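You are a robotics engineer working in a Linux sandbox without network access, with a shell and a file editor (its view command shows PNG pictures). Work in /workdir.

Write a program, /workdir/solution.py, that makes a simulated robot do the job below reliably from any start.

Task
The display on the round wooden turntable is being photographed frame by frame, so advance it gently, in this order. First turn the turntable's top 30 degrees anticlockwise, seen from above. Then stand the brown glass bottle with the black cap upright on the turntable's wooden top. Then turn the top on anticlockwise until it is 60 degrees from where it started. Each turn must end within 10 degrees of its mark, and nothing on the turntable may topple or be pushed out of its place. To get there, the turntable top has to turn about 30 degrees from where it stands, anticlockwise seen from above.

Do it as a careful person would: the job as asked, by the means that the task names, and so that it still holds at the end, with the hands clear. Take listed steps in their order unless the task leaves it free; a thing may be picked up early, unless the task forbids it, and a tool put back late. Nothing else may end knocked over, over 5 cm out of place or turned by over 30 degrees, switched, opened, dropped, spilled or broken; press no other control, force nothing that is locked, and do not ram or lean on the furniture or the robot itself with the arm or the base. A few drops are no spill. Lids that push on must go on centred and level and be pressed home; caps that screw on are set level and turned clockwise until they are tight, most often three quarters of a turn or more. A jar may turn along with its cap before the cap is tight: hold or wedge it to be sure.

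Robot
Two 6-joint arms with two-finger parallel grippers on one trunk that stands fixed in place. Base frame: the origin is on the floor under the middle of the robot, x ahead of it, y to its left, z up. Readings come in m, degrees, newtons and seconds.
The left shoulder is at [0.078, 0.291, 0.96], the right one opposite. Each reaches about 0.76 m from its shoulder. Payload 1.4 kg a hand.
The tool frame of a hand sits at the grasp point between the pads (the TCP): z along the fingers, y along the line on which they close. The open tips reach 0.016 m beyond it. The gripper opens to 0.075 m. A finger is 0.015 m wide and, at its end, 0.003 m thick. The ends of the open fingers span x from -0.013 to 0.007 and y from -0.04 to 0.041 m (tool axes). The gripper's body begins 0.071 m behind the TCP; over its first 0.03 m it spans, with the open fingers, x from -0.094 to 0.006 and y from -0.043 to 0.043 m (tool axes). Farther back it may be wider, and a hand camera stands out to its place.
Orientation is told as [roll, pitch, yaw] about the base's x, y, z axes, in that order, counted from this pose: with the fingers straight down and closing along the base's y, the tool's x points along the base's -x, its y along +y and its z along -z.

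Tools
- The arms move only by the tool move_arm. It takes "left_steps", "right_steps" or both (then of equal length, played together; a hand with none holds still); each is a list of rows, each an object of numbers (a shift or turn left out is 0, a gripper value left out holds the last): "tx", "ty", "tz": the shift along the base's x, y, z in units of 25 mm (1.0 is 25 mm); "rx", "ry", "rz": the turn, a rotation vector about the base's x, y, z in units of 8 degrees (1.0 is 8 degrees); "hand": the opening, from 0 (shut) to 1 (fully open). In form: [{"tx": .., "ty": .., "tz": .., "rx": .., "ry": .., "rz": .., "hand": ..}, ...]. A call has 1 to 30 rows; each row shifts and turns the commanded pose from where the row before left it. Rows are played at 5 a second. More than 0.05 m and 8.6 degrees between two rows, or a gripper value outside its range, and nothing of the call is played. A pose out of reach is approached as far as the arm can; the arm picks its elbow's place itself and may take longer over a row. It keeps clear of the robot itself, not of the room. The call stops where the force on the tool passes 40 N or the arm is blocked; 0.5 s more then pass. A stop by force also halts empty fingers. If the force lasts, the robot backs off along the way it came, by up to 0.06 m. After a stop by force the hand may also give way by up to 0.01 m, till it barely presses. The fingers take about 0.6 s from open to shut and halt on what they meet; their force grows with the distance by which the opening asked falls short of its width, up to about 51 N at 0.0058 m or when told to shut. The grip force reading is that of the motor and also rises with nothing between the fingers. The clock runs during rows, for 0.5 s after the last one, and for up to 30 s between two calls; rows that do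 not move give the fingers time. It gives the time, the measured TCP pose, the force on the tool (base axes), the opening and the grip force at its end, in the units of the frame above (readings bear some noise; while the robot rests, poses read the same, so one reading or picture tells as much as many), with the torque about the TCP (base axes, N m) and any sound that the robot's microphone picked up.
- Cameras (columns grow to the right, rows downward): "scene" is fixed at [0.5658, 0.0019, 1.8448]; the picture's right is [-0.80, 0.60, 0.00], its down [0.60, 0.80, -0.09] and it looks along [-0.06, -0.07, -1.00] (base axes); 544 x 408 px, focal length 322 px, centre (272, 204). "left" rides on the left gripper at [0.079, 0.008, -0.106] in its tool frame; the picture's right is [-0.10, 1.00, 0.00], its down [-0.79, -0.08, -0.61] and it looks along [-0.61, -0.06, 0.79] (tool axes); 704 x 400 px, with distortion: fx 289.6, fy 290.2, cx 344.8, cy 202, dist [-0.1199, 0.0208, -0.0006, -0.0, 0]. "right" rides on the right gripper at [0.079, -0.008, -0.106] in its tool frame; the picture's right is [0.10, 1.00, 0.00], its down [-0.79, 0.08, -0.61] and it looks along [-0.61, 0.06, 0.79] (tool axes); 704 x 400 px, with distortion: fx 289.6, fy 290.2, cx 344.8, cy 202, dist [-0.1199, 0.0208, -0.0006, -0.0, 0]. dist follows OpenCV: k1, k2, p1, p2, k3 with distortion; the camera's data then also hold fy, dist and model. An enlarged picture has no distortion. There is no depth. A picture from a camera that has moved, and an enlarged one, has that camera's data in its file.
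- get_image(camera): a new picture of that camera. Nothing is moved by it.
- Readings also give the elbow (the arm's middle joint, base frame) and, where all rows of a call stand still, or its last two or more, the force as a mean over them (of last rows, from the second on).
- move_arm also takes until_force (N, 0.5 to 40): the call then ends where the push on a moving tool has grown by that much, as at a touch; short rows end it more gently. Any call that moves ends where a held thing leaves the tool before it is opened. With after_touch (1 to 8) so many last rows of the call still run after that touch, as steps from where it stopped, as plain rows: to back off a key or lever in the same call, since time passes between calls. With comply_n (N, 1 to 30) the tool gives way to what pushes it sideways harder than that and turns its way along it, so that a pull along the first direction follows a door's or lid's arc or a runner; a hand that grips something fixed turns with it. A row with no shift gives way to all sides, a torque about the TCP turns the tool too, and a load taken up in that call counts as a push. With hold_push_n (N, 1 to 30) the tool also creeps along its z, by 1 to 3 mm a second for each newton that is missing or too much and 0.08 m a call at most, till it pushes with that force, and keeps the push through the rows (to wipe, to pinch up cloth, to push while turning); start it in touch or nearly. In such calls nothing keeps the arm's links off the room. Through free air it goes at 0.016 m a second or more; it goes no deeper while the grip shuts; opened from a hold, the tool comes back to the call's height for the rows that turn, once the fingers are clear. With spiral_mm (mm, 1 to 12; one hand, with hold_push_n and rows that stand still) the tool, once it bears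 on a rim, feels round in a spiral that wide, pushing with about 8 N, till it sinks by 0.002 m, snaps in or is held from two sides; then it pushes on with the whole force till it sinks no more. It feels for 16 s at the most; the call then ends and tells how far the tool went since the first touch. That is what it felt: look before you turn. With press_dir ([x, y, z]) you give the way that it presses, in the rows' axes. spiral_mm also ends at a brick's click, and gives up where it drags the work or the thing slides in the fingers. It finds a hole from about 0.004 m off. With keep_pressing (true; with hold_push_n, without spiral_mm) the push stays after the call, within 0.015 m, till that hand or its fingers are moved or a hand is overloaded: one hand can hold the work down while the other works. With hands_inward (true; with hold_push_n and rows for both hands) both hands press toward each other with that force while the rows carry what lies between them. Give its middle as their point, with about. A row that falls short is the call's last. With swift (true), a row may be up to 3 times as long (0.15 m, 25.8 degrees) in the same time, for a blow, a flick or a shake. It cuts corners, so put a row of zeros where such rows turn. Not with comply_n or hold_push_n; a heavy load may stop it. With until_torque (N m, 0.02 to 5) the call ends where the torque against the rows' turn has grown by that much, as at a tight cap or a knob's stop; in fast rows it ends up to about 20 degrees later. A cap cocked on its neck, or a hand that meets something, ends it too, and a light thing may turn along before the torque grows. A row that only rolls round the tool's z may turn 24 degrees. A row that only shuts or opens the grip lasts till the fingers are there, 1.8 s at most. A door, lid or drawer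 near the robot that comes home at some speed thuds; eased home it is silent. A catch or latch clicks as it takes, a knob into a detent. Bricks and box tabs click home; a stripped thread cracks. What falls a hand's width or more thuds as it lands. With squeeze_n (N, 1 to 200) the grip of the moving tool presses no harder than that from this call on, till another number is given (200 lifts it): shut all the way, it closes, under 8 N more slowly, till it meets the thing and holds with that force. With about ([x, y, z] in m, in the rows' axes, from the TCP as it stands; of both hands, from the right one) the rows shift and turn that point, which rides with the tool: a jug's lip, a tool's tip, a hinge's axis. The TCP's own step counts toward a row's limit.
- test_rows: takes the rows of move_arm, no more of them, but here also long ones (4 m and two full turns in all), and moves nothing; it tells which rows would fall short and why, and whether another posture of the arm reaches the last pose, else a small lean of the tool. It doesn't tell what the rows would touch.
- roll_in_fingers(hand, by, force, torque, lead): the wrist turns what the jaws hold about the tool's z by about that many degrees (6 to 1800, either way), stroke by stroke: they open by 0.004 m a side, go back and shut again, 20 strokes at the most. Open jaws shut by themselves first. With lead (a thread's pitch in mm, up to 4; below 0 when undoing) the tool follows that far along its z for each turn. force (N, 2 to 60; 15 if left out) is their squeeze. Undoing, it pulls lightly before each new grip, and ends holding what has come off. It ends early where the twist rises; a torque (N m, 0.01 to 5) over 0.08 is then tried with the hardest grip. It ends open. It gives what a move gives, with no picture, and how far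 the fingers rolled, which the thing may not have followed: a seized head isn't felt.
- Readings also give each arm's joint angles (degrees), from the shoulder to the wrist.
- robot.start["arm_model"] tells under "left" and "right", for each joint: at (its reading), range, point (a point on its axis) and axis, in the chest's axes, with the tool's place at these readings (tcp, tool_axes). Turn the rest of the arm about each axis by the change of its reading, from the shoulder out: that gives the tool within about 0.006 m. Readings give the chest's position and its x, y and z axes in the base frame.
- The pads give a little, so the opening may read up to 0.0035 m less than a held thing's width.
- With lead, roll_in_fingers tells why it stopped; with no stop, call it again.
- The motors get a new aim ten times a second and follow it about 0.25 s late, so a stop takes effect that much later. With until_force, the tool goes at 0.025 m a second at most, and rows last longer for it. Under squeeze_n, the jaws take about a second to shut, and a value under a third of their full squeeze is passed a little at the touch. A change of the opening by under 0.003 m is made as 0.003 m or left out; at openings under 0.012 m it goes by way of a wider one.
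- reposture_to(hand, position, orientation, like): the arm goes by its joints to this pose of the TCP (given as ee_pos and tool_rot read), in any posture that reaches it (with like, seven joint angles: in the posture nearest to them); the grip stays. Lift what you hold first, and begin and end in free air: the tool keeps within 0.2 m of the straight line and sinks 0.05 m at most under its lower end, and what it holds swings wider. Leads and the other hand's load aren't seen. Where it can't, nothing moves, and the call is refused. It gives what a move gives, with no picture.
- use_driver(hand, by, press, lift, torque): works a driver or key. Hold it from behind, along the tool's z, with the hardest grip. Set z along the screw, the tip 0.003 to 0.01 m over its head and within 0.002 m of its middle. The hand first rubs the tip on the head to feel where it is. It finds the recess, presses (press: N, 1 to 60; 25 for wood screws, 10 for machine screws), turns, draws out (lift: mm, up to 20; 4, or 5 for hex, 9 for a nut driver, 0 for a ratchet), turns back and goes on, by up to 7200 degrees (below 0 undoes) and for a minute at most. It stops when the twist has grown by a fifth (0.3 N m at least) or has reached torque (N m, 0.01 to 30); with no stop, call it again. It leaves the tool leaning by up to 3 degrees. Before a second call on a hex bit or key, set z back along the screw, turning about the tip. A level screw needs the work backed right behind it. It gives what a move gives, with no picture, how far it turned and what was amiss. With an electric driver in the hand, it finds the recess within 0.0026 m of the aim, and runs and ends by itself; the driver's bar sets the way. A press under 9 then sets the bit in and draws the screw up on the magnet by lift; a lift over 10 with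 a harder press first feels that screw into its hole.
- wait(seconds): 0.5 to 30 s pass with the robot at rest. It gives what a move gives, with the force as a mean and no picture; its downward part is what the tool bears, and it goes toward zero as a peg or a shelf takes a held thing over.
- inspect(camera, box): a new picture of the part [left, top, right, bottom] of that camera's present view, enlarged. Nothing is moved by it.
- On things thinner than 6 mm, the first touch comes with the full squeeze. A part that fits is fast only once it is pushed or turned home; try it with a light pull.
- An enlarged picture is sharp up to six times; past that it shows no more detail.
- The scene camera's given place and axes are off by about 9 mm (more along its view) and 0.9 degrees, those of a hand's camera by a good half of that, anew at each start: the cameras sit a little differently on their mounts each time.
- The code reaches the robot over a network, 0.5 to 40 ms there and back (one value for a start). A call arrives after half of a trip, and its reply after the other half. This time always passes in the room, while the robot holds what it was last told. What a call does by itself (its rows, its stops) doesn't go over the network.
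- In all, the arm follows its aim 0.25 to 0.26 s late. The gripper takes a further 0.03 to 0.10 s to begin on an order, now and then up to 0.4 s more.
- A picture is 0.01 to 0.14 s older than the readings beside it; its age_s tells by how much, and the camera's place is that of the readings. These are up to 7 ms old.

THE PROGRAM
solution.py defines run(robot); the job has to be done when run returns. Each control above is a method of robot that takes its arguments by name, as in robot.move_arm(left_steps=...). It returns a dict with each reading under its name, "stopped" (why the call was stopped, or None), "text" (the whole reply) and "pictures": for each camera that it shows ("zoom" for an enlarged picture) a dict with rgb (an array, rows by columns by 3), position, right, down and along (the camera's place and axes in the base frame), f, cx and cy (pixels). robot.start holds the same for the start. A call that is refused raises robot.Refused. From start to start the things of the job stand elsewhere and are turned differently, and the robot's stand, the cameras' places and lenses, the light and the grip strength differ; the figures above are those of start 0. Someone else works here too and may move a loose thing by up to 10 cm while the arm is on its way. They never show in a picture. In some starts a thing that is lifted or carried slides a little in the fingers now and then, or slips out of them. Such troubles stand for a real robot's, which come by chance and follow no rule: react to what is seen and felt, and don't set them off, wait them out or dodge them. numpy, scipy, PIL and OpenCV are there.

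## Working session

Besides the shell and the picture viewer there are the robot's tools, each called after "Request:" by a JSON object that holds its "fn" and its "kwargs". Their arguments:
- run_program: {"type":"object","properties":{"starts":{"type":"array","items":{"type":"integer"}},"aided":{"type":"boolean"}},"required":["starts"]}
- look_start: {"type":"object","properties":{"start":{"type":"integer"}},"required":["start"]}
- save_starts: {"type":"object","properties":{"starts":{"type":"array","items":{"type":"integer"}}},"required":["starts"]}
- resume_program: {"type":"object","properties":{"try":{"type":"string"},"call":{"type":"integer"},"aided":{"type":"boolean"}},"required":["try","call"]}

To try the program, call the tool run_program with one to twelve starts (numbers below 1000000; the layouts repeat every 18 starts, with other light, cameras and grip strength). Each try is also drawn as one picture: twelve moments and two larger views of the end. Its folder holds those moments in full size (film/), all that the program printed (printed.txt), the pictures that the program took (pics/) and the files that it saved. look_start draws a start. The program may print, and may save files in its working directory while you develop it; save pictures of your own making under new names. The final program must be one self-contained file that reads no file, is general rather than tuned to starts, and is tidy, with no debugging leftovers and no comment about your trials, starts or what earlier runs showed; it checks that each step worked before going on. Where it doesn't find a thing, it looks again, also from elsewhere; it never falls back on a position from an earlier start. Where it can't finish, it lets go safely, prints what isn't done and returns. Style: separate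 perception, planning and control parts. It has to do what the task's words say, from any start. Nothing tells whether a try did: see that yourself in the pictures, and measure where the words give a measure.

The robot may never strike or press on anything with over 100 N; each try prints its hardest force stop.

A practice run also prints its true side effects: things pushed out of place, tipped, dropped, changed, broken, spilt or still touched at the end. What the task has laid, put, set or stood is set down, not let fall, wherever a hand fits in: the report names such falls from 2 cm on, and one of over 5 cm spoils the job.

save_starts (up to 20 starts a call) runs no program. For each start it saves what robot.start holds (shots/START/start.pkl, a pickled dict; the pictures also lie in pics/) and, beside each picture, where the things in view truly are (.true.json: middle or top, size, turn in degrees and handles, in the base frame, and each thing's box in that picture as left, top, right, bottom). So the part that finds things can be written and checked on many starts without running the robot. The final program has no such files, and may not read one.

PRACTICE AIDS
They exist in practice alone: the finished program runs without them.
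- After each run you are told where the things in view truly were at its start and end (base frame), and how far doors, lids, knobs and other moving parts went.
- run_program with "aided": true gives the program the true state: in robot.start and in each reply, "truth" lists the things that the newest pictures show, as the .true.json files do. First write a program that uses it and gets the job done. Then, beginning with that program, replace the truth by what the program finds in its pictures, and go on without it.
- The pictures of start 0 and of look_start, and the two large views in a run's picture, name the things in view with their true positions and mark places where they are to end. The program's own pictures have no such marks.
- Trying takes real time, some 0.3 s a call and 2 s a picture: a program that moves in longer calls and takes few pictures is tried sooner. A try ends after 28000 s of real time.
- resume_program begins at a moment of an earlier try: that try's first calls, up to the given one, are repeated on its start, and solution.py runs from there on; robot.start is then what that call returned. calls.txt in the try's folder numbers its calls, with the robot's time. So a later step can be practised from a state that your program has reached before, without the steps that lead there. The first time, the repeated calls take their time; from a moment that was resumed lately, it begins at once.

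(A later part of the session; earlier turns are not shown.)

Request:
{"fn": "run_program", "kwargs": {"starts": [126,127,128,129,130,131]}}

```text
start 126: the program ran to its end; ended at 130 s after 77 calls; force stops 0; side effects: none; picture: runs/038_start126/film.png
truly, at the start (base frame, m): turntable top middle [0.712, -0.069, 0.767], turned to 155.0 degrees (shut 0.0, open 360.0); lemon fragrance bottle middle [0.469, 0.062, 0.79], turned 158.0 degrees; fragrance bottle cap middle [0.469, 0.062, 0.836], turned 158.0 degrees; number four scale power button middle [0.39, -0.438, 0.761], slid to -0.0 (shut 0.0, open 0.001); probe cover middle [0.459, 0.349, 0.942], turned 170.0 degrees; number four scale tare button middle [0.39, -0.373, 0.761], slid to -0.0 (shut 0.0, open 0.001); candle wick middle [0.473, 0.26, 0.805], turned 112.0 degrees; glass measuring jug middle [0.468, 0.264, 0.811], turned -14.0 degrees; number two thermometer middle [0.478, 0.287, 0.852], turned 170.0 degrees; number four scale middle [0.458, -0.405, 0.75], turned -90.0 degrees; glass measuring jug middle [0.461, -0.611, 0.811], turned 54.0 degrees; laminated work mat middle [0.475, -0.493, 0.74], turned -91.0 degrees; checked cloth middle [0.219, -0.565, 0.682], its own corners [[0.302, -0.698, 0.587], [0.294, -0.422, 0.589], [0.199, -0.444, 0.552], [0.214, -0.696, 0.557]], 24% lying open; number two cork trivet middle [0.496, 0.271, 0.745], turned -80.0 degrees; number four cork trivet middle [0.478, -0.585, 0.745], turned 20.0 degrees; number two scale power button middle [0.378, 0.419, 0.761], slid to -0.0 (shut 0.0, open 0.001)
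truly, at the end (base frame, m): turntable top middle [0.712, -0.069, 0.767], turned to 214.8 degrees (shut 0.0, open 360.0); lemon fragrance bottle middle [0.571, -0.136, 0.826], turned 170.0 degrees; number four scale power button middle [0.39, -0.438, 0.761], slid to -0.0 (shut 0.0, open 0.001); checked cloth middle [0.219, -0.565, 0.682], its own corners [[0.302, -0.698, 0.587], [0.294, -0.422, 0.589], [0.199, -0.444, 0.552], [0.214, -0.696, 0.557]], 24% lying open; number four scale tare button middle [0.39, -0.373, 0.761], slid to -0.0 (shut 0.0, open 0.001); number four thermometer middle [0.496, -0.613, 0.851], turned -38.0 degrees; glass measuring jug middle [0.461, -0.611, 0.811], turned 54.0 degrees; number four scale middle [0.458, -0.405, 0.75], turned -90.0 degrees; laminated work mat middle [0.475, -0.493, 0.74], turned -91.0 degrees; number four cork trivet middle [0.478, -0.585, 0.745], turned 20.0 degrees
truly, parts that move: turntable top turns from 0 (shut) to 360 (open) degrees: 155 at the start, 155 to 214.8 on the way, 214.8 at the end; number four scale power button slides from 0 (shut) to 1 (open) mm: -0 at the start, -0 to -0 on the way, -0 at the end; number four scale tare button slides from 0 (shut) to 1 (open) mm: -0 at the start, -0 to -0 on the way, -0 at the end; number two scale power button slides from 0 (shut) to 1 (open) mm: -0 at the start, -0 to -0 on the way, -0 at the end; number two scale tare button slides from 0 (shut) to 1 (open) mm: -0 at the start, -0 to -0 on the way, -0 at the end; spray trigger turns from 0 (shut) to 22 (open) degrees: -0 at the start, -0 to -0 on the way, -0 at the end
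  c6 surv 0.0 None [-243,126,-36] None e105 f3
   right 205.0 30.0 3.4 35.0 1.0
  c9 rece [1,0]
  c15 bear True [3,1,-2]
  c23 surv 31.5 None [-243,126,-36] None e72 f7
   right 38.0 26.2 9.9 180 8.7
  c40 rece [1,12]
  c54 bear True [0,1,-4]
  c61 surv 32.5 None [-155,3,0] None e74 f12
   left 125.0 27.5 -14.7 35.0 2.6
  c64 rece [2,-2]
  c69 bear True [4,-1,2]
  c77 surv 60.0 None [-139,-69,0] None e54 f13
Done: the top stands at 60.0 degrees with the bottle on it.

start 127: the program ran to its end; ended at 146 s after 99 calls; force stops 0; side effects: none; picture: runs/038_start127/film.png
truly, at the start (base frame, m): turntable top middle [0.455, -0.481, 0.767], turned to 155.0 degrees (shut 0.0, open 360.0); lemon fragrance bottle middle [0.231, -0.344, 0.79], turned -110.0 degrees; wooden turntable top [0.455, -0.481, 0.776], turned -70.0 degrees; fragrance bottle cap middle [0.231, -0.344, 0.836], turned -110.0 degrees; dropper cap middle [0.392, -0.405, 0.855], turned -112.0 degrees; dye bottle middle [0.392, -0.405, 0.82], turned -112.0 degrees; dropper cap middle [0.49, -0.371, 0.855], turned -175.0 degrees; wax succulent middle [0.434, -0.444, 0.819], turned -161.0 degrees; dropper cap middle [0.371, -0.513, 0.855], turned -84.0 degrees; wax leaf middle [0.413, -0.466, 0.815], turned 100.0 degrees; wax succulent middle [0.456, -0.43, 0.819], turned 132.0 degrees; dye bottle middle [0.49, -0.371, 0.82], turned -175.0 degrees; wax succulent middle [0.43, -0.465, 0.817], turned -95.0 degrees; wax succulent middle [0.421, -0.485, 0.817], turned -28.0 degrees; dye bottle middle [0.371, -0.513, 0.82], turned -84.0 degrees; wax succulent middle [0.461, -0.456, 0.821], turned -70.0 degrees
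truly, at the end (base frame, m): turntable top middle [0.455, -0.481, 0.767], turned to 213.8 degrees (shut 0.0, open 360.0); lemon fragrance bottle middle [0.338, -0.57, 0.826], turned 133.0 degrees; spray trigger middle [0.253, -0.669, 0.936], turned to -0.0 degrees (shut 0.0, open 22.0); spray head middle [0.221, -0.686, 0.864], turned 118.0 degrees; fragrance bottle cap middle [0.338, -0.57, 0.872], turned 133.0 degrees; dropper cap middle [0.357, -0.496, 0.855], turned -53.0 degrees; dropper cap middle [0.379, -0.394, 0.855], turned -116.0 degrees; dye bottle middle [0.357, -0.496, 0.82], turned -53.0 degrees; plastic beaker middle [0.129, -0.615, 0.772], turned -40.0 degrees; dye bottle middle [0.379, -0.394, 0.82], turned -116.0 degrees; wax succulent middle [0.412, -0.48, 0.819], turned -102.0 degrees; wax succulent middle [0.412, -0.454, 0.819], turned -170.0 degrees; spray bottle middle [0.216, -0.689, 0.809], turned 118.0 degrees; number four scale middle [0.037, -0.539, 0.75], turned -135.0 degrees; wax leaf middle [0.42, -0.509, 0.815], turned 159.0 degrees; dropper cap middle [0.438, -0.569, 0.855], turned -25.0 degrees
truly, parts that move: turntable top turns from 0 (shut) to 360 (open) degrees: 155 at the start, 149.3 to 214.9 on the way, 213.8 at the end; spray trigger turns from 0 (shut) to 22 (open) degrees: -0 at the start, -0 to -0 on the way, -0 at the end; number four scale tare button slides from 0 (shut) to 1 (open) mm: -0 at the start, -0 to -0 on the way, -0 at the end
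  c5 surv 0.0 None [-224,135,-36] None e105 f5
   right 105.0 30.0 -45.2 35.0 2.1
  c8 rece [0,0]
  c14 bear True [8,2,5]
  c22 surv 27.5 None [-224,135,-36] None e105 f15
   right 0.0 -28.2 -115.3 -168 15.1
  c38 right hand out of reach, approached as far as the arm can: row 8 (row 8: the arm would meet the robot's body; short by 0.007 m and 3.0 degrees)
This step is begun anew: the right arm was stopped: out of reach
  c40 bear True [-1,0,0]
  c43 stopped in row 3 (right hand): the arm was blocked (arm near the robot's body); the commanded pose is now the measured one
  c44 right hand out of reach, approached as far as the arm can: row 1 (row 1: the arm would meet the robot's body; short by 0.006 m and 0.0 degrees)
  c45 right hand out of reach, approached as far as the arm can: row 1 (row 1: the arm would meet the robot's body; short by 0.031 m and 0.0 degrees)
  c49 surv 27.5 None [-245,76,-36] None e105 f5
   right 0.0 -4.2 -115.3 -168 14.7
  c76 bear True [2,-1,4]
  c83 surv 27.5 None [-143,-18,0] None e98 f6
   right 130.0 32.5 -57.8 35.0 1.8
  c86 rece [4,-3]
  c90 bear True [0,-1,0]
  c99 surv 59.0 None [-113,-90,0] None e104 f7
Done: the top stands at 59.0 degrees with the bottle on it.

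start 128: the program ran to its end; ended at 133 s after 80 calls; force stops 0; side effects: none; picture: runs/038_start128/film.png
truly, at the start (base frame, m): turntable top middle [0.712, -0.069, 0.767], turned to 155.0 degrees (shut 0.0, open 360.0); lemon fragrance bottle middle [0.457, -0.021, 0.79], turned 130.0 degrees; fragrance bottle cap middle [0.457, -0.021, 0.836], turned 130.0 degrees; candle wick middle [0.473, 0.26, 0.805], turned 112.0 degrees; glass measuring jug middle [0.468, 0.263, 0.811], turned -14.0 degrees; number two thermometer middle [0.478, 0.287, 0.852], turned 170.0 degrees; probe cover middle [0.459, 0.349, 0.942], turned 170.0 degrees; number two cork trivet middle [0.496, 0.271, 0.745], turned -80.0 degrees; number four scale tare button middle [0.389, -0.373, 0.761], slid to -0.0 (shut 0.0, open 0.001); dropper cap middle [0.614, -0.06, 0.855], turned -67.0 degrees; dropper cap middle [0.659, 0.034, 0.855], turned -130.0 degrees; dye bottle middle [0.614, -0.06, 0.82], turned -67.0 degrees; number two scale power button middle [0.378, 0.419, 0.761], slid to -0.0 (shut 0.0, open 0.001); dye bottle middle [0.659, 0.034, 0.82], turned -130.0 degrees; laminated work mat middle [0.492, 0.37, 0.74], turned -90.0 degrees; number four scale power button middle [0.389, -0.438, 0.761], slid to -0.0 (shut 0.0, open 0.001)
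truly, at the end (base frame, m): turntable top middle [0.712, -0.069, 0.767], turned to 215.5 degrees (shut 0.0, open 360.0); lemon fragrance bottle middle [0.572, -0.135, 0.826], turned 144.0 degrees; probe cover middle [0.459, 0.349, 0.942], turned 170.0 degrees; number two scale tare button middle [0.38, 0.484, 0.761], slid to -0.0 (shut 0.0, open 0.001); number two scale power button middle [0.378, 0.419, 0.761], slid to -0.0 (shut 0.0, open 0.001); number four scale power button middle [0.389, -0.438, 0.761], slid to -0.0 (shut 0.0, open 0.001); checked cloth middle [0.219, -0.565, 0.682], its own corners [[0.302, -0.698, 0.587], [0.294, -0.422, 0.589], [0.199, -0.444, 0.552], [0.214, -0.696, 0.557]], 24% lying open; number four scale tare button middle [0.389, -0.373, 0.761], slid to -0.0 (shut 0.0, open 0.001); number two scale middle [0.447, 0.449, 0.75], turned -92.0 degrees; number four thermometer middle [0.495, -0.614, 0.851], turned -38.0 degrees; glass measuring jug middle [0.46, -0.611, 0.811], turned 54.0 degrees; candle wick middle [0.465, -0.602, 0.798], turned 123.0 degrees; number four scale middle [0.457, -0.405, 0.75], turned -90.0 degrees; tealight middle [0.45, 0.63, 0.751], turned 180.0 degrees; probe cover middle [0.546, -0.653, 0.941], turned -38.0 degrees; laminated work mat middle [0.475, -0.493, 0.74], turned -91.0 degrees
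truly, parts that move: turntable top turns from 0 (shut) to 360 (open) degrees: 155 at the start, 155 to 215.5 on the way, 215.5 at the end; number four scale tare button slides from 0 (shut) to 1 (open) mm: -0 at the start, -0 to -0 on the way, -0 at the end; number two scale power button slides from 0 (shut) to 1 (open) mm: -0 at the start, -0 to -0 on the way, -0 at the end; number four scale power button slides from 0 (shut) to 1 (open) mm: -0 at the start, -0 to -0 on the way, -0 at the end; number two scale tare button slides from 0 (shut) to 1 (open) mm: -0 at the start, -0 to -0 on the way, -0 at the end; spray trigger turns from 0 (shut) to 22 (open) degrees: -0 at the start, -0 to -0 on the way, -0 at the end
  c5 surv 0.0 None [-253,51,-36] None e104 f4
   right 205.0 30.0 11.3 35.0 0.9
  c8 rece [4,2]
  c14 bear True [6,3,3]
  c22 surv 28.5 None [-253,50,-36] None e74 f9
   right 45.0 33.4 9.5 174 9.2
  c40 rece [0,13]
  c54 bear True [1,4,-4]
  c61 surv 28.5 None [-153,23,0] None e81 f12
   right 215.0 31.5 0.1 35.0 2.6
  c64 rece [-4,-3]
  c72 bear True [-2,-1,-2]
  c80 surv 61.0 None [-140,-62,0] None e62 f11
Done: the top stands at 61.0 degrees with the bottle on it.

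start 129: the program ran to its end; ended at 138 s after 81 calls; force stops 0; side effects: none; picture: runs/038_start129/film.png
truly, at the start (base frame, m): turntable top middle [0.712, -0.019, 0.767], turned to 155.0 degrees (shut 0.0, open 360.0); lemon fragrance bottle middle [0.481, 0.036, 0.79], turned 35.0 degrees; wooden turntable top [0.712, -0.019, 0.776], turned -25.0 degrees; fragrance bottle cap middle [0.481, 0.036, 0.836], turned 35.0 degrees; probe cover middle [0.459, 0.399, 0.942], turned 170.0 degrees; candle wick middle [0.473, 0.31, 0.805], turned 112.0 degrees; glass measuring jug middle [0.468, 0.313, 0.811], turned -14.0 degrees; number two thermometer middle [0.478, 0.337, 0.852], turned 170.0 degrees; number four scale tare button middle [0.389, -0.323, 0.761], slid to -0.0 (shut 0.0, open 0.001); dropper cap middle [0.614, -0.01, 0.855], turned -67.0 degrees; dye bottle middle [0.614, -0.01, 0.82], turned -67.0 degrees; number two cork trivet middle [0.496, 0.321, 0.745], turned -80.0 degrees; number four scale power button middle [0.389, -0.388, 0.761], slid to -0.0 (shut 0.0, open 0.001); number four scale middle [0.457, -0.355, 0.75], turned -90.0 degrees; number two scale power button middle [0.378, 0.469, 0.761], slid to -0.0 (shut 0.0, open 0.001); dropper cap middle [0.675, -0.1, 0.855], turned -39.0 degrees
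truly, at the end (base frame, m): turntable top middle [0.712, -0.019, 0.767], turned to 214.5 degrees (shut 0.0, open 360.0); lemon fragrance bottle middle [0.577, -0.091, 0.826], turned 35.0 degrees; wooden turntable top [0.712, -0.019, 0.776], turned 34.0 degrees; probe cover middle [0.459, 0.399, 0.942], turned 170.0 degrees; number two scale power button middle [0.378, 0.469, 0.761], slid to -0.0 (shut 0.0, open 0.001); number two scale tare button middle [0.38, 0.534, 0.761], slid to -0.0 (shut 0.0, open 0.001); checked cloth middle [0.219, -0.515, 0.682], its own corners [[0.302, -0.648, 0.587], [0.294, -0.372, 0.589], [0.199, -0.394, 0.552], [0.214, -0.646, 0.557]], 24% lying open; number four scale power button middle [0.389, -0.388, 0.761], slid to -0.0 (shut 0.0, open 0.001); number four thermometer middle [0.495, -0.564, 0.851], turned -38.0 degrees; glass measuring jug middle [0.46, -0.561, 0.811], turned 54.0 degrees; number two scale middle [0.447, 0.499, 0.75], turned -92.0 degrees; candle wick middle [0.465, -0.552, 0.798], turned 123.0 degrees; number four scale tare button middle [0.389, -0.323, 0.761], slid to -0.0 (shut 0.0, open 0.001); probe cover middle [0.546, -0.603, 0.941], turned -38.0 degrees; glass measuring jug middle [0.468, 0.313, 0.811], turned -14.0 degrees; candle wick middle [0.473, 0.31, 0.805], turned 112.0 degrees
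truly, parts that move: turntable top turns from 0 (shut) to 360 (open) degrees: 155 at the start, 155 to 214.5 on the way, 214.5 at the end; number four scale tare button slides from 0 (shut) to 1 (open) mm: -0 at the start, -0 to -0 on the way, -0 at the end; number four scale power button slides from 0 (shut) to 1 (open) mm: -0 at the start, -0 to -0 on the way, -0 at the end; number two scale power button slides from 0 (shut) to 1 (open) mm: -0 at the start, -0 to -0 on the way, -0 at the end; number two scale tare button slides from 0 (shut) to 1 (open) mm: -0 at the start, -0 to -0 on the way, -0 at the end; spray trigger turns from 0 (shut) to 22 (open) degrees: -0 at the start, -0 to -0 on the way, -0 at the end
  c5 surv 0.0 None [-229,56,-36] None e105 f4
   right 200.0 30.0 20.0 35.0 1.3
  c8 rece [-13,-7]
  c16 bear True [-1,0,-1]
  c24 surv 30.5 None [-229,56,-36] None e76 f10
   right 45.0 23.7 -0.6 180 8.8
  c42 rece [8,-12]
  c57 bear True [4,3,-1]
  c64 surv 31.0 None [-151,1,0] None e72 f11
   left 125.0 29.0 -13.0 35.0 2.6
  c67 rece [-4,2]
  c73 bear True [1,-1,-3]
  c81 surv 59.5 None [-134,-72,0] None e60 f13
Done: the top stands at 59.5 degrees with the bottle on it.

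start 130: the program ran to its end; ended at 133 s after 78 calls; force stops 0; side effects: none; picture: runs/038_start130/film.png
truly, at the start (base frame, m): turntable top middle [0.762, -0.069, 0.767], turned to 155.0 degrees (shut 0.0, open 360.0); lemon fragrance bottle middle [0.458, 0.057, 0.79], turned -28.0 degrees; fragrance bottle cap middle [0.458, 0.057, 0.836], turned -28.0 degrees; number four scale power button middle [0.439, -0.438, 0.761], slid to -0.0 (shut 0.0, open 0.001); glass measuring jug middle [0.518, 0.263, 0.811], turned -14.0 degrees; number four scale tare button middle [0.439, -0.373, 0.761], slid to -0.0 (shut 0.0, open 0.001); number two thermometer middle [0.528, 0.287, 0.852], turned 170.0 degrees; checked cloth middle [0.269, -0.565, 0.682], its own corners [[0.352, -0.698, 0.587], [0.344, -0.422, 0.589], [0.249, -0.444, 0.552], [0.264, -0.696, 0.557]], 24% lying open; number four thermometer middle [0.545, -0.614, 0.851], turned -38.0 degrees; glass measuring jug middle [0.51, -0.611, 0.811], turned 54.0 degrees; number four scale middle [0.507, -0.405, 0.75], turned -90.0 degrees; number two scale power button middle [0.428, 0.419, 0.761], slid to -0.0 (shut 0.0, open 0.001); number two cork trivet middle [0.546, 0.271, 0.745], turned -80.0 degrees; laminated work mat middle [0.525, -0.493, 0.74], turned -91.0 degrees; number four cork trivet middle [0.528, -0.585, 0.745], turned 20.0 degrees; laminated work mat middle [0.542, 0.37, 0.74], turned -90.0 degrees
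truly, at the end (base frame, m): turntable top middle [0.762, -0.069, 0.767], turned to 215.5 degrees (shut 0.0, open 360.0); lemon fragrance bottle middle [0.715, -0.214, 0.826], turned 0.0 degrees; checked cloth middle [0.269, -0.565, 0.682], its own corners [[0.352, -0.698, 0.587], [0.344, -0.422, 0.589], [0.249, -0.444, 0.552], [0.264, -0.696, 0.557]], 24% lying open; number two scale tare button middle [0.43, 0.484, 0.761], slid to -0.0 (shut 0.0, open 0.001); number two scale power button middle [0.428, 0.419, 0.761], slid to -0.0 (shut 0.0, open 0.001); number four scale power button middle [0.439, -0.438, 0.761], slid to -0.0 (shut 0.0, open 0.001); number four scale tare button middle [0.439, -0.373, 0.761], slid to -0.0 (shut 0.0, open 0.001); rose candle middle [0.435, 0.655, 0.786], turned -155.0 degrees; number four thermometer middle [0.545, -0.614, 0.851], turned -38.0 degrees; number two scale middle [0.497, 0.449, 0.75], turned -92.0 degrees; glass measuring jug middle [0.51, -0.611, 0.811], turned 54.0 degrees; number four scale middle [0.507, -0.405, 0.75], turned -90.0 degrees
truly, parts that move: turntable top turns from 0 (shut) to 360 (open) degrees: 155 at the start, 155 to 215.5 on the way, 215.5 at the end; number four scale power button slides from 0 (shut) to 1 (open) mm: -0 at the start, -0 to -0 on the way, -0 at the end; number four scale tare button slides from 0 (shut) to 1 (open) mm: -0 at the start, -0 to -0 on the way, -0 at the end; number two scale power button slides from 0 (shut) to 1 (open) mm: -0 at the start, -0 to -0 on the way, -0 at the end; number two scale tare button slides from 0 (shut) to 1 (open) mm: -0 at the start, -0 to -0 on the way, -0 at the end; spray trigger turns from 0 (shut) to 22 (open) degrees: -0 at the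 start, -0 to -0 on the way, -0 at the end
  c5 surv 0.0 None [-301,127,-36] None e104 f2
   right 200.0 30.0 3.2 35.0 1.6
  c8 rece [10,4]
  c14 bear True [-3,1,-7]
  c22 surv 32.0 None [-301,127,-36] None e53 f11
   right 45.0 41.8 42.5 -138 14.0
  c38 rece [0,-11]
  c54 bear True [3,0,-2]
  c61 surv 31.5 None [-110,-104,0] None e57 f12
   right 180.0 28.5 28.4 35.0 1.7
  c64 rece [-2,-1]
  c70 bear True [1,-1,-1]
  c78 surv 60.5 None [-46,-144,0] None e67 f10
Done: the top stands at 60.5 degrees with the bottle on it.

start 131: the program ran to its end; ended at 256 s after 169 calls; force stops 0; side effects: none; picture: runs/038_start131/film.png
truly, at the start (base frame, m): turntable top middle [0.762, -0.019, 0.767], turned to 155.0 degrees (shut 0.0, open 360.0); lemon fragrance bottle middle [0.467, -0.072, 0.79], turned 74.0 degrees; wooden turntable top [0.762, -0.019, 0.776], turned -25.0 degrees; fragrance bottle cap middle [0.467, -0.072, 0.836], turned 74.0 degrees; number four scale tare button middle [0.439, -0.323, 0.761], slid to -0.0 (shut 0.0, open 0.001); candle wick middle [0.523, 0.31, 0.805], turned 112.0 degrees; glass measuring jug middle [0.518, 0.313, 0.811], turned -14.0 degrees; number two thermometer middle [0.528, 0.337, 0.852], turned 170.0 degrees; probe cover middle [0.509, 0.399, 0.942], turned 170.0 degrees; number four scale power button middle [0.439, -0.388, 0.761], slid to -0.0 (shut 0.0, open 0.001); number four scale middle [0.507, -0.355, 0.75], turned -90.0 degrees; number two cork trivet middle [0.546, 0.321, 0.745], turned -80.0 degrees; dropper cap middle [0.664, -0.01, 0.855], turned -67.0 degrees; dye bottle middle [0.664, -0.01, 0.82], turned -67.0 degrees; dropper cap middle [0.709, 0.084, 0.855], turned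 -130.0 degrees; number two scale power button middle [0.428, 0.469, 0.761], slid to -0.0 (shut 0.0, open 0.001)
truly, at the end (base frame, m): turntable top middle [0.762, -0.019, 0.767], turned to 216.6 degrees (shut 0.0, open 360.0); lemon fragrance bottle middle [0.701, -0.157, 0.826], turned 154.0 degrees; wooden turntable top [0.762, -0.019, 0.776], turned 37.0 degrees; checked cloth middle [0.269, -0.515, 0.682], its own corners [[0.352, -0.648, 0.587], [0.344, -0.372, 0.589], [0.249, -0.394, 0.552], [0.264, -0.646, 0.557]], 24% lying open; number four scale power button middle [0.439, -0.388, 0.761], slid to -0.0 (shut 0.0, open 0.001); number four scale tare button middle [0.439, -0.323, 0.761], slid to -0.0 (shut 0.0, open 0.001); number four thermometer middle [0.545, -0.564, 0.851], turned -38.0 degrees; glass measuring jug middle [0.51, -0.561, 0.811], turned 54.0 degrees; candle wick middle [0.515, -0.552, 0.798], turned 123.0 degrees
truly, parts that move: turntable top turns from 0 (shut) to 360 (open) degrees: 155 at the start, 154.2 to 217.2 on the way, 216.6 at the end; number four scale tare button slides from 0 (shut) to 1 (open) mm: -0 at the start, -0 to -0 on the way, -0 at the end; number four scale power button slides from 0 (shut) to 1 (open) mm: -0 at the start, -0 to -0 on the way, -0 at the end; number two scale power button slides from 0 (shut) to 1 (open) mm: -0 at the start, -0 to -0 on the way, -0 at the end; number two scale tare button slides from 0 (shut) to 1 (open) mm: -0 at the start, -0 to -0 on the way, -0 at the end; spray trigger turns from 0 (shut) to 22 (open) degrees: -0 at the start, -0 to -0 on the way, -0 at the end
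  c6 surv 0.0 None [-292,-54,-36] None e105 f7
   left 145.0 30.0 -25.3 35.0 2.9
  c9 rece [2,-1]
  c15 bear True [7,-2,6]
  c25 surv 29.0 None [-292,-54,-36] None e50 f9
   right 45.0 30.6 47.4 -135 13.2
  c42 rece [14,-12]
  c44 stopped in row 3 (right hand): the held thing left the tool; the commanded pose is now the measured one
This step is begun anew: the right arm was stopped: stopped in row 3 (right hand): the held thing left the tool; the commanded pose is now the measured one
  c46 bear True [0,-1,-1]
  c54 surv 29.0 None [-303,-64,-36] None e105 f6
   right 45.0 57.9 31.7 -138 15.7
  c70 rece [-3,6]
  c73 stopped in row 14 (right hand): the held thing left the tool; the commanded pose is now the measured one
This step is begun anew: the right arm was stopped: stopped in row 14 (right hand): the held thing left the tool; the commanded pose is now the measured one
  c75 bear True [-1,0,-1]
  c83 surv 29.0 None [-230,-137,-36] None e101 f8
   right 45.0 2.3 32.9 -141 14.5
  c102 rece [4,-10]
  c105 stopped in row 9 (right hand): the held thing left the tool; the commanded pose is now the measured one
This step is begun anew: the right arm was stopped: stopped in row 9 (right hand): the held thing left the tool; the commanded pose is now the measured one
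  c107 bear True [-1,-1,-1]
  c115 surv 29.0 None [-188,-151,-36] None e96 f7
   right 45.0 -31.7 33.3 -147 14.0
  c131 rece [1,0]
  c146 bear True [3,0,-4]
  c153 surv 28.5 None [-124,-83,0] None e58 f15
   right 180.0 31.5 22.7 35.0 3.1
  c156 rece [-5,-2]
  c159 bear True [0,2,1]
  c169 surv 61.5 None [-59,-139,0] None e54 f12
Done: the top stands at 61.5 degrees with the bottle on it.
```

```bash
cd /workdir; ls; ls dev; wc -l dev/p_*.py solution.py; cat dev/build.sh
```

```text
__pycache__
dev
dev_bak1
dev_bak2
dev_bak3
final_v1.py
pics
runs
shots
solution.py
start0
tab.py
tab2.py
base.py
build.sh
cam.py
ed.py
fault.sh
kin.py
lib.py
m.py
p_aid.py
p_ctl.py
p_dbg.py
p_fault.py
p_gap.py
p_head.py
p_job.py
p_job0.py
p_plan.py
p_probe.py
p_res.py
p_res2.py
p_see.py
p_see2.py
res.sh
show.py
t1.py
t10.py
t11.py
t12.py
t13.py
t14.py
t15.py
t16.py
t17.py
t18.py
t19.py
t2.py
t20.py
t21.py
t22.py
t23.py
t24.py
t25.py
t26.py
t27.py
t28.py
t28m.py
t29.py
t3.py
t30.py
t31.py
t32.py
t33.py
t34.py
t4.py
t5.py
t6.py
t7.py
t8.py
t9.py
v.py
views.pkl
    14 dev/p_aid.py
   149 dev/p_ctl.py
    64 dev/p_dbg.py
    40 dev/p_fault.py
    22 dev/p_gap.py
    67 dev/p_head.py
   246 dev/p_job.py
    73 dev/p_job0.py
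   400 dev/p_plan.py
     9 dev/p_probe.py
    14 dev/p_res.py
    37 dev/p_res2.py
   166 dev/p_see.py
   238 dev/p_see2.py
  1352 solution.py
  2891 total
#!/bin/sh
cd /workdir/dev
cat p_head.py p_see.py p_gap.py p_see2.py p_plan.py p_ctl.py p_job.py > ../solution.py
[ "$1" = dbg ] && cat p_dbg.py >> ../solution.py
python3 -m py_compile ../solution.py; wc -l ../solution.py
```

```bash
cd /workdir; cat dev/p_head.py dev/p_plan.py
```

```text
"""Advance a turntable by 30 degrees, stand a bottle on it, and advance it to 60 degrees."""
from contextlib import suppress
from copy import copy
from dataclasses import dataclass, field, replace
from functools import partial

import cv2
import numpy as np
from scipy import ndimage
from scipy.spatial.transform import Rotation

# The job (degrees).
FIRST_MARK, SECOND_MARK = 30.0, 60.0
MARK_AIM, MARK_LIMIT = 4.5, 8.5
MOST_ATTEMPTS = 18

# Sizes of the things (m). The tiers of the stand in the top's middle are (radius, height over the top).
TABLE_Z = 0.740
TOP_Z = 0.776
DISC_RADIUS = 0.190
DISPLAY_HEIGHT = 0.096
STAND_TIERS = ((0.093, 0.055), (0.072, 0.145), (0.045, 0.215))
BOTTLE_RADIUS, BOTTLE_HEIGHT, CAP_RADIUS = 0.0235, 0.104, 0.014

UP = np.array([0.0, 0.0, 1.0])
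AHEAD = np.array([0.5, 0.0, TOP_Z])    # the searches are centred here, in front of the robot
FINGERS_DOWN = np.diag([-1.0, 1.0, -1.0])


class Trouble(Exception):
    """A step that could not be done."""


def level(degrees):
    """Level unit vector(s) at the given bearing."""
    a = np.radians(degrees)
    return np.stack([np.cos(a), np.sin(a), np.zeros_like(a)], axis=-1)


def bearing(v):
    return np.degrees(np.arctan2(v[..., 1], v[..., 0]))


def flat_norm(v):
    return np.hypot(v[..., 0], v[..., 1])


def wrap(degrees):
    return (degrees + 180.0) % 360.0 - 180.0


def spin(v, degrees):
    """Vector(s) turned about the vertical."""
    c, s = np.cos(np.radians(degrees)), np.sin(np.radians(degrees))
    x, y = c * v[..., 0] - s * v[..., 1], s * v[..., 0] + c * v[..., 1]
    return np.stack([x, y, v[..., 2] + np.zeros_like(x)], axis=-1)


def tool_axes(heading, tilt):
    """Tool axes, as columns, with the fingers raised by tilt from straight down toward heading."""
    heading, tilt = np.broadcast_arrays(heading, tilt)
    turn = Rotation.from_euler("ZY", np.stack([heading, -tilt], -1).reshape(-1, 2), degrees=True)
    return (turn.as_matrix() @ FINGERS_DOWN).reshape(heading.shape + (3, 3))


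def axes_from_reading(roll_pitch_yaw):
    return Rotation.from_euler("xyz", roll_pitch_yaw, degrees=True).as_matrix() @ FINGERS_DOWN


# ======================================================================================
# Planning
# ======================================================================================

PRESS_RADIUS = 0.169      # where the fingertips bear on the top
SPOT_RADIUS = 0.150       # where the bottle is stood
TIP_DROP = 0.017          # height of the TCP over a surface that the tips touch
GRIP_HEIGHT = 0.052       # height of the TCP over the bottle's foot
CAP_HEIGHT = 0.096        # the same for a pinch of its cap
PAD_MIDDLE = np.array([-0.003, 0.0, -0.008])    # tool frame: the bottle's axis is to pass through here
APPROACH = 0.115          # length of the straight way in to a grasp
GATE_RADIUS = 0.240       # where the bottle rises from the table's height to the top's
CARRY_GAP = 0.019         # air under the carried bottle
MOST_SLIDE = 0.012        # farther down in the fingers, it would be held by its shoulder
OPEN_WIDTH = 0.075
PARK_REACH, PARK_Z, PARK_TILT, PARK_BEARING = 0.22, 1.03, 15.0, 60.0
TRAVEL_Z, TRAVEL_REACH = 0.98, 0.52
BENCH = (0.170, 0.450, 0.845)   # the robot's own bench: front x, half width, top z


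class ArmModel:
    """Kinematics of one arm, built from the robot's own description of it."""

    JOINTS = [0, 1, 3, 4, 5, 6]
    MARGIN = np.array([[5, 5], [5, 5], [28, 4], [3, 3], [8, 8], [8, 8]], float)
    STIFFNESS = np.array([80.0, 80.0, 80.0, 10.0, 10.0, 10.0])    # N m / rad
    SEED = np.array([0.0, 30.0, 90.0, 35.0, 90.0, 0.0])

    def __init__(self, start, side):
        model = start["arm_model"][side]
        chest, origin = np.array(start["chest axes"]).T, np.array(start["chest position"])
        self.at = np.array(model["at"])[self.JOINTS]
        self.limits = np.array(model["range"])[self.JOINTS] + self.MARGIN * [1, -1]
        self.points = np.array(model["point"])[self.JOINTS] @ chest.T + origin
        self.directions = np.array(model["axis"])[self.JOINTS] @ chest.T
        self.directions /= np.linalg.norm(self.directions, axis=1, keepdims=True)
        self.tcp = chest @ model["tcp"] + origin
        self.axes = axes_from_reading(start[side + "_tool_rot"])
        self.base = self.points[0] * [1, 1, 0]

    def forward(self, angles):
        turn, shift = np.tile(np.eye(3), (len(angles), 1, 1)), np.zeros((len(angles), 3))
        points, directions = [], []
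        for point, direction, change in zip(self.points, self.directions, np.radians(angles - self.at).T):
            points.append(turn @ point + shift)
            directions.append(turn @ direction)
            turn = turn @ Rotation.from_rotvec(change[:, None] * direction).as_matrix()
            shift = points[-1] - turn @ point
        return turn @ self.tcp + shift, turn @ self.axes, np.stack(points, 1), np.stack(directions, 1)

    def give(self, reading, force):
        """Shift and turn by which the aim must lead the soft arm for the tool to exert this force."""
        tcp, _, points, directions = self.forward(np.array(reading)[None, self.JOINTS])
        levers = np.cross(directions[0], tcp - points[0])
        bends = levers @ force / self.STIFFNESS
        return bends @ levers, Rotation.from_rotvec(bends @ directions[0]).as_matrix()

    def solve(self, places, axes):
        """Joint angles for each pose, and whether the pose is well within reach."""
        angles = np.tile(self.SEED, (len(places), 1))
        angles[:, 0] = np.sign(self.directions[0, 2]) * bearing(places - self.base)
        for _ in range(22):
            tcp, now, points, directions = self.forward(angles)
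            twist = 0.5 * np.cross(now, axes, axis=1).sum(2)
            error = np.concatenate([places - tcp, 0.2 * twist], axis=1)
            jacobian = np.concatenate([np.cross(directions, tcp[:, None] - points), 0.2 * directions], axis=2)
            normal = jacobian @ jacobian.transpose(0, 2, 1) + 2e-4 * np.eye(6)
            step = np.degrees(np.linalg.solve(normal, jacobian @ error[..., None])[..., 0])
            step /= np.maximum(1.0, np.abs(step).max(1, keepdims=True) / 25.0)
            angles = np.clip(angles + step, self.limits[:, 0], self.limits[:, 1])
        facing = (now * axes).sum((1, 2)) > 2.9
        return angles, facing & (np.linalg.norm(error, axis=1) < 0.0015)

    def strain(self, places, axes):
        """Cost of each pose: infinite out of reach, and rising as the arm straightens or twists."""
        cost = np.full(len(places), np.inf)
        near = np.flatnonzero(flat_norm(places - self.base) < 0.74)
        if len(near):
            angles, reached = self.solve(places[near], axes[near])
            effort = 7.0 * np.exp((40 - angles[:, 2]) / 11) + ((angles[:, 4] - 90) / 50) ** 2
            cost[near[reached]] = (effort + (angles[:, 5] / 110) ** 2)[reached]
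        return cost


def hand_shape(width):
    """Balls (x, y, z, radius in the tool frame) that outline the fingers, and the rest of the hand."""
    sections = [(0.016, -0.013, 0.003), (0.002, -0.021, 0.007), (-0.013, -0.030, 0.012),
                (-0.025, -0.042, 0.017), (-0.035, -0.056, 0.021), (-0.047, -0.094, 0.027),
                (-0.065, -0.094, 0.031)]
    fingers = [(x, sign * (width / 2 + y), z, 0.0)
               for z, back, thickness in sections for x in np.linspace(back, 0.007, 2 if z > -0.02 else 4)
               for y in (0.0, thickness) for sign in (-1, 1)]
    body = [(x, y, -0.086, 0.015) for x in (-0.080, -0.044, -0.008) for y in (-0.030, 0.0, 0.030)]
    wrist = [(-0.044, 0.0, z, 0.034) for z in (-0.12, -0.16, -0.20)] + [(-0.105, 0.0, -0.166, 0.042)]
    camera = [(0.079, 0.0, -0.106, 0.024), (0.055, 0.0, -0.112, 0.012), (0.025, 0.0, -0.118, 0.012)]
    return np.array(fingers), np.array(body + wrist + camera)


def column_gap(across, over):
    """Distance to an upright column, from the gaps to its side and to its top."""
    return np.where((across > 0) & (over > 0), np.hypot(across, over), np.maximum(across, over))


@dataclass
class World:
    """What stands where. The bottle and the maps are told from the middle of the turntable's top."""

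    centre: np.ndarray
    turned: float                # degrees since the start
    display: GapMap              # distance to the things that stand on the top
    clutter: GapMap              # distance to the work places around the turntable
    bottle: np.ndarray = None    # its foot, where it stands
    fallen: Sighting = None      # its pose, where it lies

    def has_bottle(self):
        return self.bottle is not None or self.fallen is not None

    def bottle_rides(self):
        return self.bottle is not None and flat_norm(self.bottle) < DISC_RADIUS

    def clearance(self, places, axes, width, turned=0.0, with_bottle=True):
        """Least gap between the hand and all solid things, and its depth in the work places."""
        fingers, rest = hand_shape(width)
        balls = np.vstack([fingers, rest])
        points = places[:, None] + balls[:, :3] @ axes.transpose(0, 2, 1)
        local = points - self.centre
        riding = spin(local, -turned)
        out, height = flat_norm(local), local[..., 2]
        gaps = [column_gap(self.display.at(riding), height - DISPLAY_HEIGHT)]
        gaps += [column_gap(out - radius, height - top) for radius, top in STAND_TIERS]
        if with_bottle and self.bottle is not None:
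            offset = (riding if self.bottle_rides() else local) - self.bottle
            gaps.append(column_gap(flat_norm(offset) - BOTTLE_RADIUS, offset[..., 2] - BOTTLE_HEIGHT))
        beside_bench = np.maximum(points[..., 0] - BENCH[0], np.abs(points[..., 1]) - BENCH[1])
        gaps.append(column_gap(beside_bench, points[..., 2] - BENCH[2]) + 0.012)
        below = np.minimum(column_gap(out - DISC_RADIUS, height), height + TOP_Z - TABLE_Z)
        below[:, :len(fingers)] = np.inf
        gap = (np.min(gaps + [below], axis=0) - balls[:, 3]).min(1)
        trespass = np.clip(-column_gap(self.clutter.at(local), height - 0.11) + balls[:, 3], 0, None).max(1)
        return gap, trespass

    def risk(self, *pose, **how):
        """Cost of each pose: infinite at a touch, and falling as the gaps grow."""
        gap, trespass = self.clearance(*pose, **how)
        return np.where(gap > 0.006, 12.0 * np.exp(-gap / 0.012), np.inf) + trespass / 0.03


@dataclass
class Stroke:
    """A drag of the fingertips along the top's edge."""

    side: str
    start: float
    sweep: float
    heading: float
    tilt: float
    cost: float

    def view(self, centre, share):
        """The pose over this share of the drag, from which the hand camera sees the top."""
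        place = viewing_place(press_place(centre, self.start + share * self.sweep), self.heading)
        return place, tool_axes(self.heading, self.tilt)

    def key_poses(self, world):
        presses = [(press_place(world.centre, self.start + share * self.sweep) - 0.02 * UP,
                    tool_axes(self.heading, self.tilt)) for share in (0.0, 0.5, 1.0)]
        return [self.view(world.centre, 0.5), self.view(world.centre, 0.0), *presses, self.view(world.centre, 1.0)]

    def resembles(self, other):
        return isinstance(other, Stroke) and other.side == self.side and abs(wrap(other.start - self.start)) < 12


@dataclass
class Transfer:
    """A grasp of the bottle and the way to stand it on the top."""

    side: str
    tilt: float
    grasp_heading: float
    place_heading: float
    spot: np.ndarray
    cost: float

    def grip_place(self, bottle):
        return grasp_place(bottle.point(GRIP_HEIGHT) - GRIP_HEIGHT * UP, tool_axes(self.grasp_heading, self.tilt))

    def way_to_gate(self, centre, grasp, height):
        """Poses round the turntable at this height, from over the grasp to the rim beside the spot."""
        first = np.array([bearing(grasp - centre), flat_norm(grasp - centre), self.grasp_heading])
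        change = np.array([wrap(bearing(self.spot) - first[0]), GATE_RADIUS - first[1],
                           wrap(self.place_heading - self.grasp_heading)])
        return [(centre * [1, 1, 0] + reach * level(angle) + height * UP, tool_axes(heading, self.tilt))
                for angle, reach, heading in first + np.linspace(0, 1, 5)[:, None] * change]

    def key_poses(self, world):
        """The way of the transfer, with some play round the grasp for what the hand's camera will correct."""
        axes, last_axes = tool_axes(self.grasp_heading, self.tilt), tool_axes(self.place_heading, self.tilt)
        grasp = grasp_place(world.centre + world.bottle, axes)
        play = [(grasp + 0.022 * level(angle) - 0.012 * UP, axes) for angle in (0.0, 90.0, 180.0, 270.0)]
        return [(grasp - APPROACH * axes[:, 2], axes), *play,
                *self.way_to_gate(world.centre, grasp, grasp[2] + CARRY_GAP),
                (grasp_place(world.centre + 0.9 * self.spot, last_axes) - 0.015 * UP, last_axes)]

    def resembles(self, other):
        return (isinstance(other, Transfer) and (other.side, other.tilt) == (self.side, self.tilt)
                and abs(wrap(other.grasp_heading - self.grasp_heading)) < 20)


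@dataclass
class Righting:
    """A loose pinch of the fallen bottle's cap, from which it swings upright as it is lifted."""

    side: str
    heading: float
    tilt: float
    spot: np.ndarray
    cost: float

    def grip_place(self, bottle):
        return bottle.point(CAP_HEIGHT) - 0.004 * tool_axes(self.heading, self.tilt)[:, 2]

    def way_up(self, world, pinch):
        """Poses up and on to the spot. The hand tips with the swing, which the pads' friction stops short."""
        lying = world.fallen.axes[:, 2]
        axes = tool_axes(self.heading, self.tilt + 10.0 * lying @ level(self.heading))
        hanging = pinch + CAP_HEIGHT * UP - 0.07 * lying
        return [(hanging, axes), (np.r_[(world.centre + self.spot)[:2], hanging[2]], axes)]

    def key_poses(self, world):
        axes, pinch = tool_axes(self.heading, self.tilt), world.centre + self.grip_place(world.fallen)
        return [(pinch - APPROACH * axes[:, 2], axes), (pinch - 0.012 * UP, axes), *self.way_up(world, pinch)]

    def resembles(self, other):
        return isinstance(other, Righting) and (other.side, other.tilt) == (self.side, self.tilt)


def swing(base, start, goal):
    """Poses that carry a hand round its shoulder from one pose to another."""
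    def polar(place, axes):
        azimuth, heading = bearing(place - base), bearing(axes[:, 1]) - 90.0
        tilt = np.degrees(np.arcsin(axes[:, 2] @ level(heading)))
        return np.array([azimuth, flat_norm(place - base), place[2], wrap(heading - azimuth), tilt])

    first, last = polar(*start), polar(*goal)
    count = int(np.ceil(max((np.abs(last - first) / [6.5, 0.03, 0.03, 6.5, 6.5]).max(), 1)))
    return [(base + reach * level(azimuth) + z * UP, tool_axes(azimuth + slew, tilt))
            for azimuth, reach, z, slew, tilt in np.linspace(first, last, count + 1)[1:]]


def tucked(base, azimuth):
    return base + PARK_REACH * level(azimuth) + PARK_Z * UP, tool_axes(azimuth, PARK_TILT)


def overhead_of(base, place, axes):
    """A pose above all that stands on the table, as near to this one as the arm reaches there."""
    out = place - base
    return base + min(flat_norm(out), TRAVEL_REACH) * level(bearing(out)) + max(TRAVEL_Z, place[2]) * UP, axes


def way_to(base, parked, goal):
    """Poses from the parked hand round to the goal's bearing, out, and down to the goal."""
    turned = tucked(base, bearing(goal[0] - base))
    return swing(base, parked, turned) + swing(base, turned, overhead_of(base, *goal)) + [goal]


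def way_home(base, start, azimuth):
    """Poses up, in, and round to the parking place at this bearing."""
    risen, drawn_in = overhead_of(base, *start), tucked(base, bearing(start[0] - base))
    return [risen] + swing(base, risen, drawn_in) + swing(base, drawn_in, tucked(base, azimuth))


def lookouts(base, centre):
    """High poses from which a hand's camera overlooks the table round the turntable."""
    azimuths = bearing(centre - base) + np.array([0.0, -25.0, 25.0])
    return [(base + 0.28 * level(azimuth) + PARK_Z * UP, tool_axes(azimuth, tilt))
            for azimuth, tilt in zip(azimuths, (35.0, 20.0, 20.0))]


def combinations(*choices):
    return [a.ravel() for a in np.meshgrid(*choices, indexing="ij")]


def press_place(centre, angle):
    return centre + PRESS_RADIUS * level(angle) + TIP_DROP * UP


def viewing_place(place, heading):
    """A place behind and over another, from which the hand camera sees it well."""
    return place - 0.10 * level(heading) + 0.105 * UP


def grasp_place(foot, axes):
    return foot + GRIP_HEIGHT * UP - (axes @ PAD_MIDDLE) * [1, 1, 0]


def strokes_of(world, side, arm, sweep):
    """All ways in which one arm can turn the top by sweep degrees with one drag."""
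    start, tilt, slew = combinations(np.arange(0.0, 360, 5), [20.0, 25, 30, 35], [-40.0, -20, -10, 0, 10, 20, 40])
    middle = press_place(world.centre, start + sweep / 2)
    heading = bearing(middle - arm.base) + slew
    axes = tool_axes(heading, tilt)
    worst = np.where(flat_norm(middle - arm.base) < 0.67, 0.0, np.inf)
    for turned in (0.0, sweep, sweep / 2):
        keep = np.isfinite(worst)
        place = press_place(world.centre, start[keep] + turned)
        view = viewing_place(place, heading[keep])
        risks = [world.risk(place + share * (view - place), axes[keep], 0.0, turned) for share in (0.0, 0.3, 1.0)]
        worst[keep] = np.maximum(worst[keep], np.max(risks, axis=0) + arm.strain(place, axes[keep]))
    cost = worst + ((tilt - 32) / 25) ** 2 + (wrap(heading - bearing(world.centre - middle)) / 80) ** 2
    return [Stroke(side, start[i], sweep, heading[i], tilt[i], cost[i]) for i in np.flatnonzero(np.isfinite(cost))]


def plan_strokes(world, arms, turn):
    """Drags that make the whole of a turn and, at a higher cost, those that make half of it."""
    shares = (1.0, 0.5) if abs(turn) > 14 else (1.0,)
    return [replace(stroke, cost=stroke.cost + 5.0 * (1 - share)) for share in shares
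            for side, arm in arms.items() for stroke in strokes_of(world, side, arm, share * turn)]


def onward_costs(world, arms, spots):
    """For each spot, the cost of the easiest drag for the second turn with the bottle standing there."""
    sweep = SECOND_MARK - world.turned
    strokes = [stroke for side, arm in arms.items() for stroke in strokes_of(world, side, arm, sweep)]
    if not strokes:
        return np.zeros(len(spots))
    start, heading, tilt, cost = np.array([(s.start, s.heading, s.tilt, s.cost) for s in strokes]).T
    axes = tool_axes(heading, tilt)
    risks = [[replace(world, bottle=spot).risk(press_place(world.centre, start + turned), axes, 0.0, turned)
              for turned in (0.0, sweep)] for spot in spots]
    return np.minimum((cost + np.max(risks, axis=1)).min(1), 20.0)


def free_spots(world, arms):
    """Places on the top with room for the bottle, and the cost of using each."""
    spots = SPOT_RADIUS * level(np.arange(0.0, 360, 3))
    room = world.display.at(spots) - BOTTLE_RADIUS
    spots, room = spots[room > 0.012], room[room > 0.012]
    carrying = flat_norm(spots - world.bottle) / 0.06
    return spots, 25.0 * np.exp(-room / 0.012) + carrying + 0.7 * onward_costs(world, arms, spots)


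def plan_places(world, arm, tilt, spots, spot_costs):
    """Cost, spot and heading of the best way to stand a bottle that is held at this tilt."""
    index, slew = combinations(np.arange(len(spots)), np.arange(-90.0, 91, 15))
    foot = world.centre + spots[index]
    heading = bearing(foot - arm.base) + slew
    axes = tool_axes(heading, tilt)
    place = grasp_place(foot, axes)
    cost = spot_costs[index] + arm.strain(place, axes) + (wrap(heading - bearing(-spots[index])) / 70) ** 2
    keep = np.isfinite(cost)
    if not keep.any():
        return np.inf, None, None
    place, axes, outward = place[keep], axes[keep], level(bearing(spots[index[keep]]))
    ways = [place, place - 0.05 * axes[:, :, 2], place + 0.05 * outward + CARRY_GAP * UP,
            place + (GATE_RADIUS - SPOT_RADIUS) * outward + (CARRY_GAP + TABLE_Z - TOP_Z) * UP]
    cost[keep] += np.max([world.risk(way, axes, OPEN_WIDTH, with_bottle=False) for way in ways], axis=0)
    best = cost.argmin()
    return cost[best], spots[index[best]], heading[best]


def plan_transfers(world, arms):
    """Ways to take the standing bottle and stand it on the top."""
    transfers = []
    foot = world.centre + world.bottle
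    spots, spot_costs = free_spots(world, arms)
    for side, arm in arms.items():
        for tilt in (0.0, 10.0, 20.0, 30.0, 38.0, 45.0):
            heading = bearing(foot - arm.base) + np.arange(-105.0, 106, 15)
            axes = tool_axes(heading, tilt)
            place = grasp_place(foot, axes)
            ways = [place, place - APPROACH * axes[:, :, 2]]
            cost = np.max([arm.strain(way, axes) + world.risk(way, axes, OPEN_WIDTH, with_bottle=False)
                           for way in ways], axis=0)
            if not np.isfinite(cost).any():
                continue
            place_cost, spot, place_heading = plan_places(world, arm, tilt, spots, spot_costs)
            if np.isfinite(place_cost):
                cost += place_cost + (wrap(heading - place_heading) / 90) ** 2
                transfers += [Transfer(side, tilt, heading[i], place_heading, spot, cost[i])
                              for i in np.flatnonzero(np.isfinite(cost))]
    return transfers


def plan_rightings(world, arms):
    """Ways to stand the fallen bottle up again beside the turntable."""
    spot = (GATE_RADIUS + 0.02) * level(bearing(world.fallen.point(0.05))) + (TABLE_Z - TOP_Z) * UP
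    rightings = [Righting(side, bearing(way * world.fallen.axes[:, 2]), tilt, spot, abs(tilt) / 15)
                 for side in arms for way in (1, -1) for tilt in (0.0, 15.0, -15.0, 30.0)]
    for plan in rightings:
        places, axes = map(np.array, zip(*plan.key_poses(world)))
        plan.cost += np.max(arms[plan.side].strain(places, axes) + world.risk(places, axes, OPEN_WIDTH))
    return [plan for plan in rightings if np.isfinite(plan.cost)]


def tilt_against_swivel(first_hold, hold):
    """The change of the hand's tilt that stands a bottle upright after it has swivelled between the pads."""
    first, now = (np.degrees(np.arctan2(body.axes[0, 2], -body.axes[2, 2])) for body in (first_hold, hold))
    return first - now if abs(first - now) > 5.0 else 0.0
```

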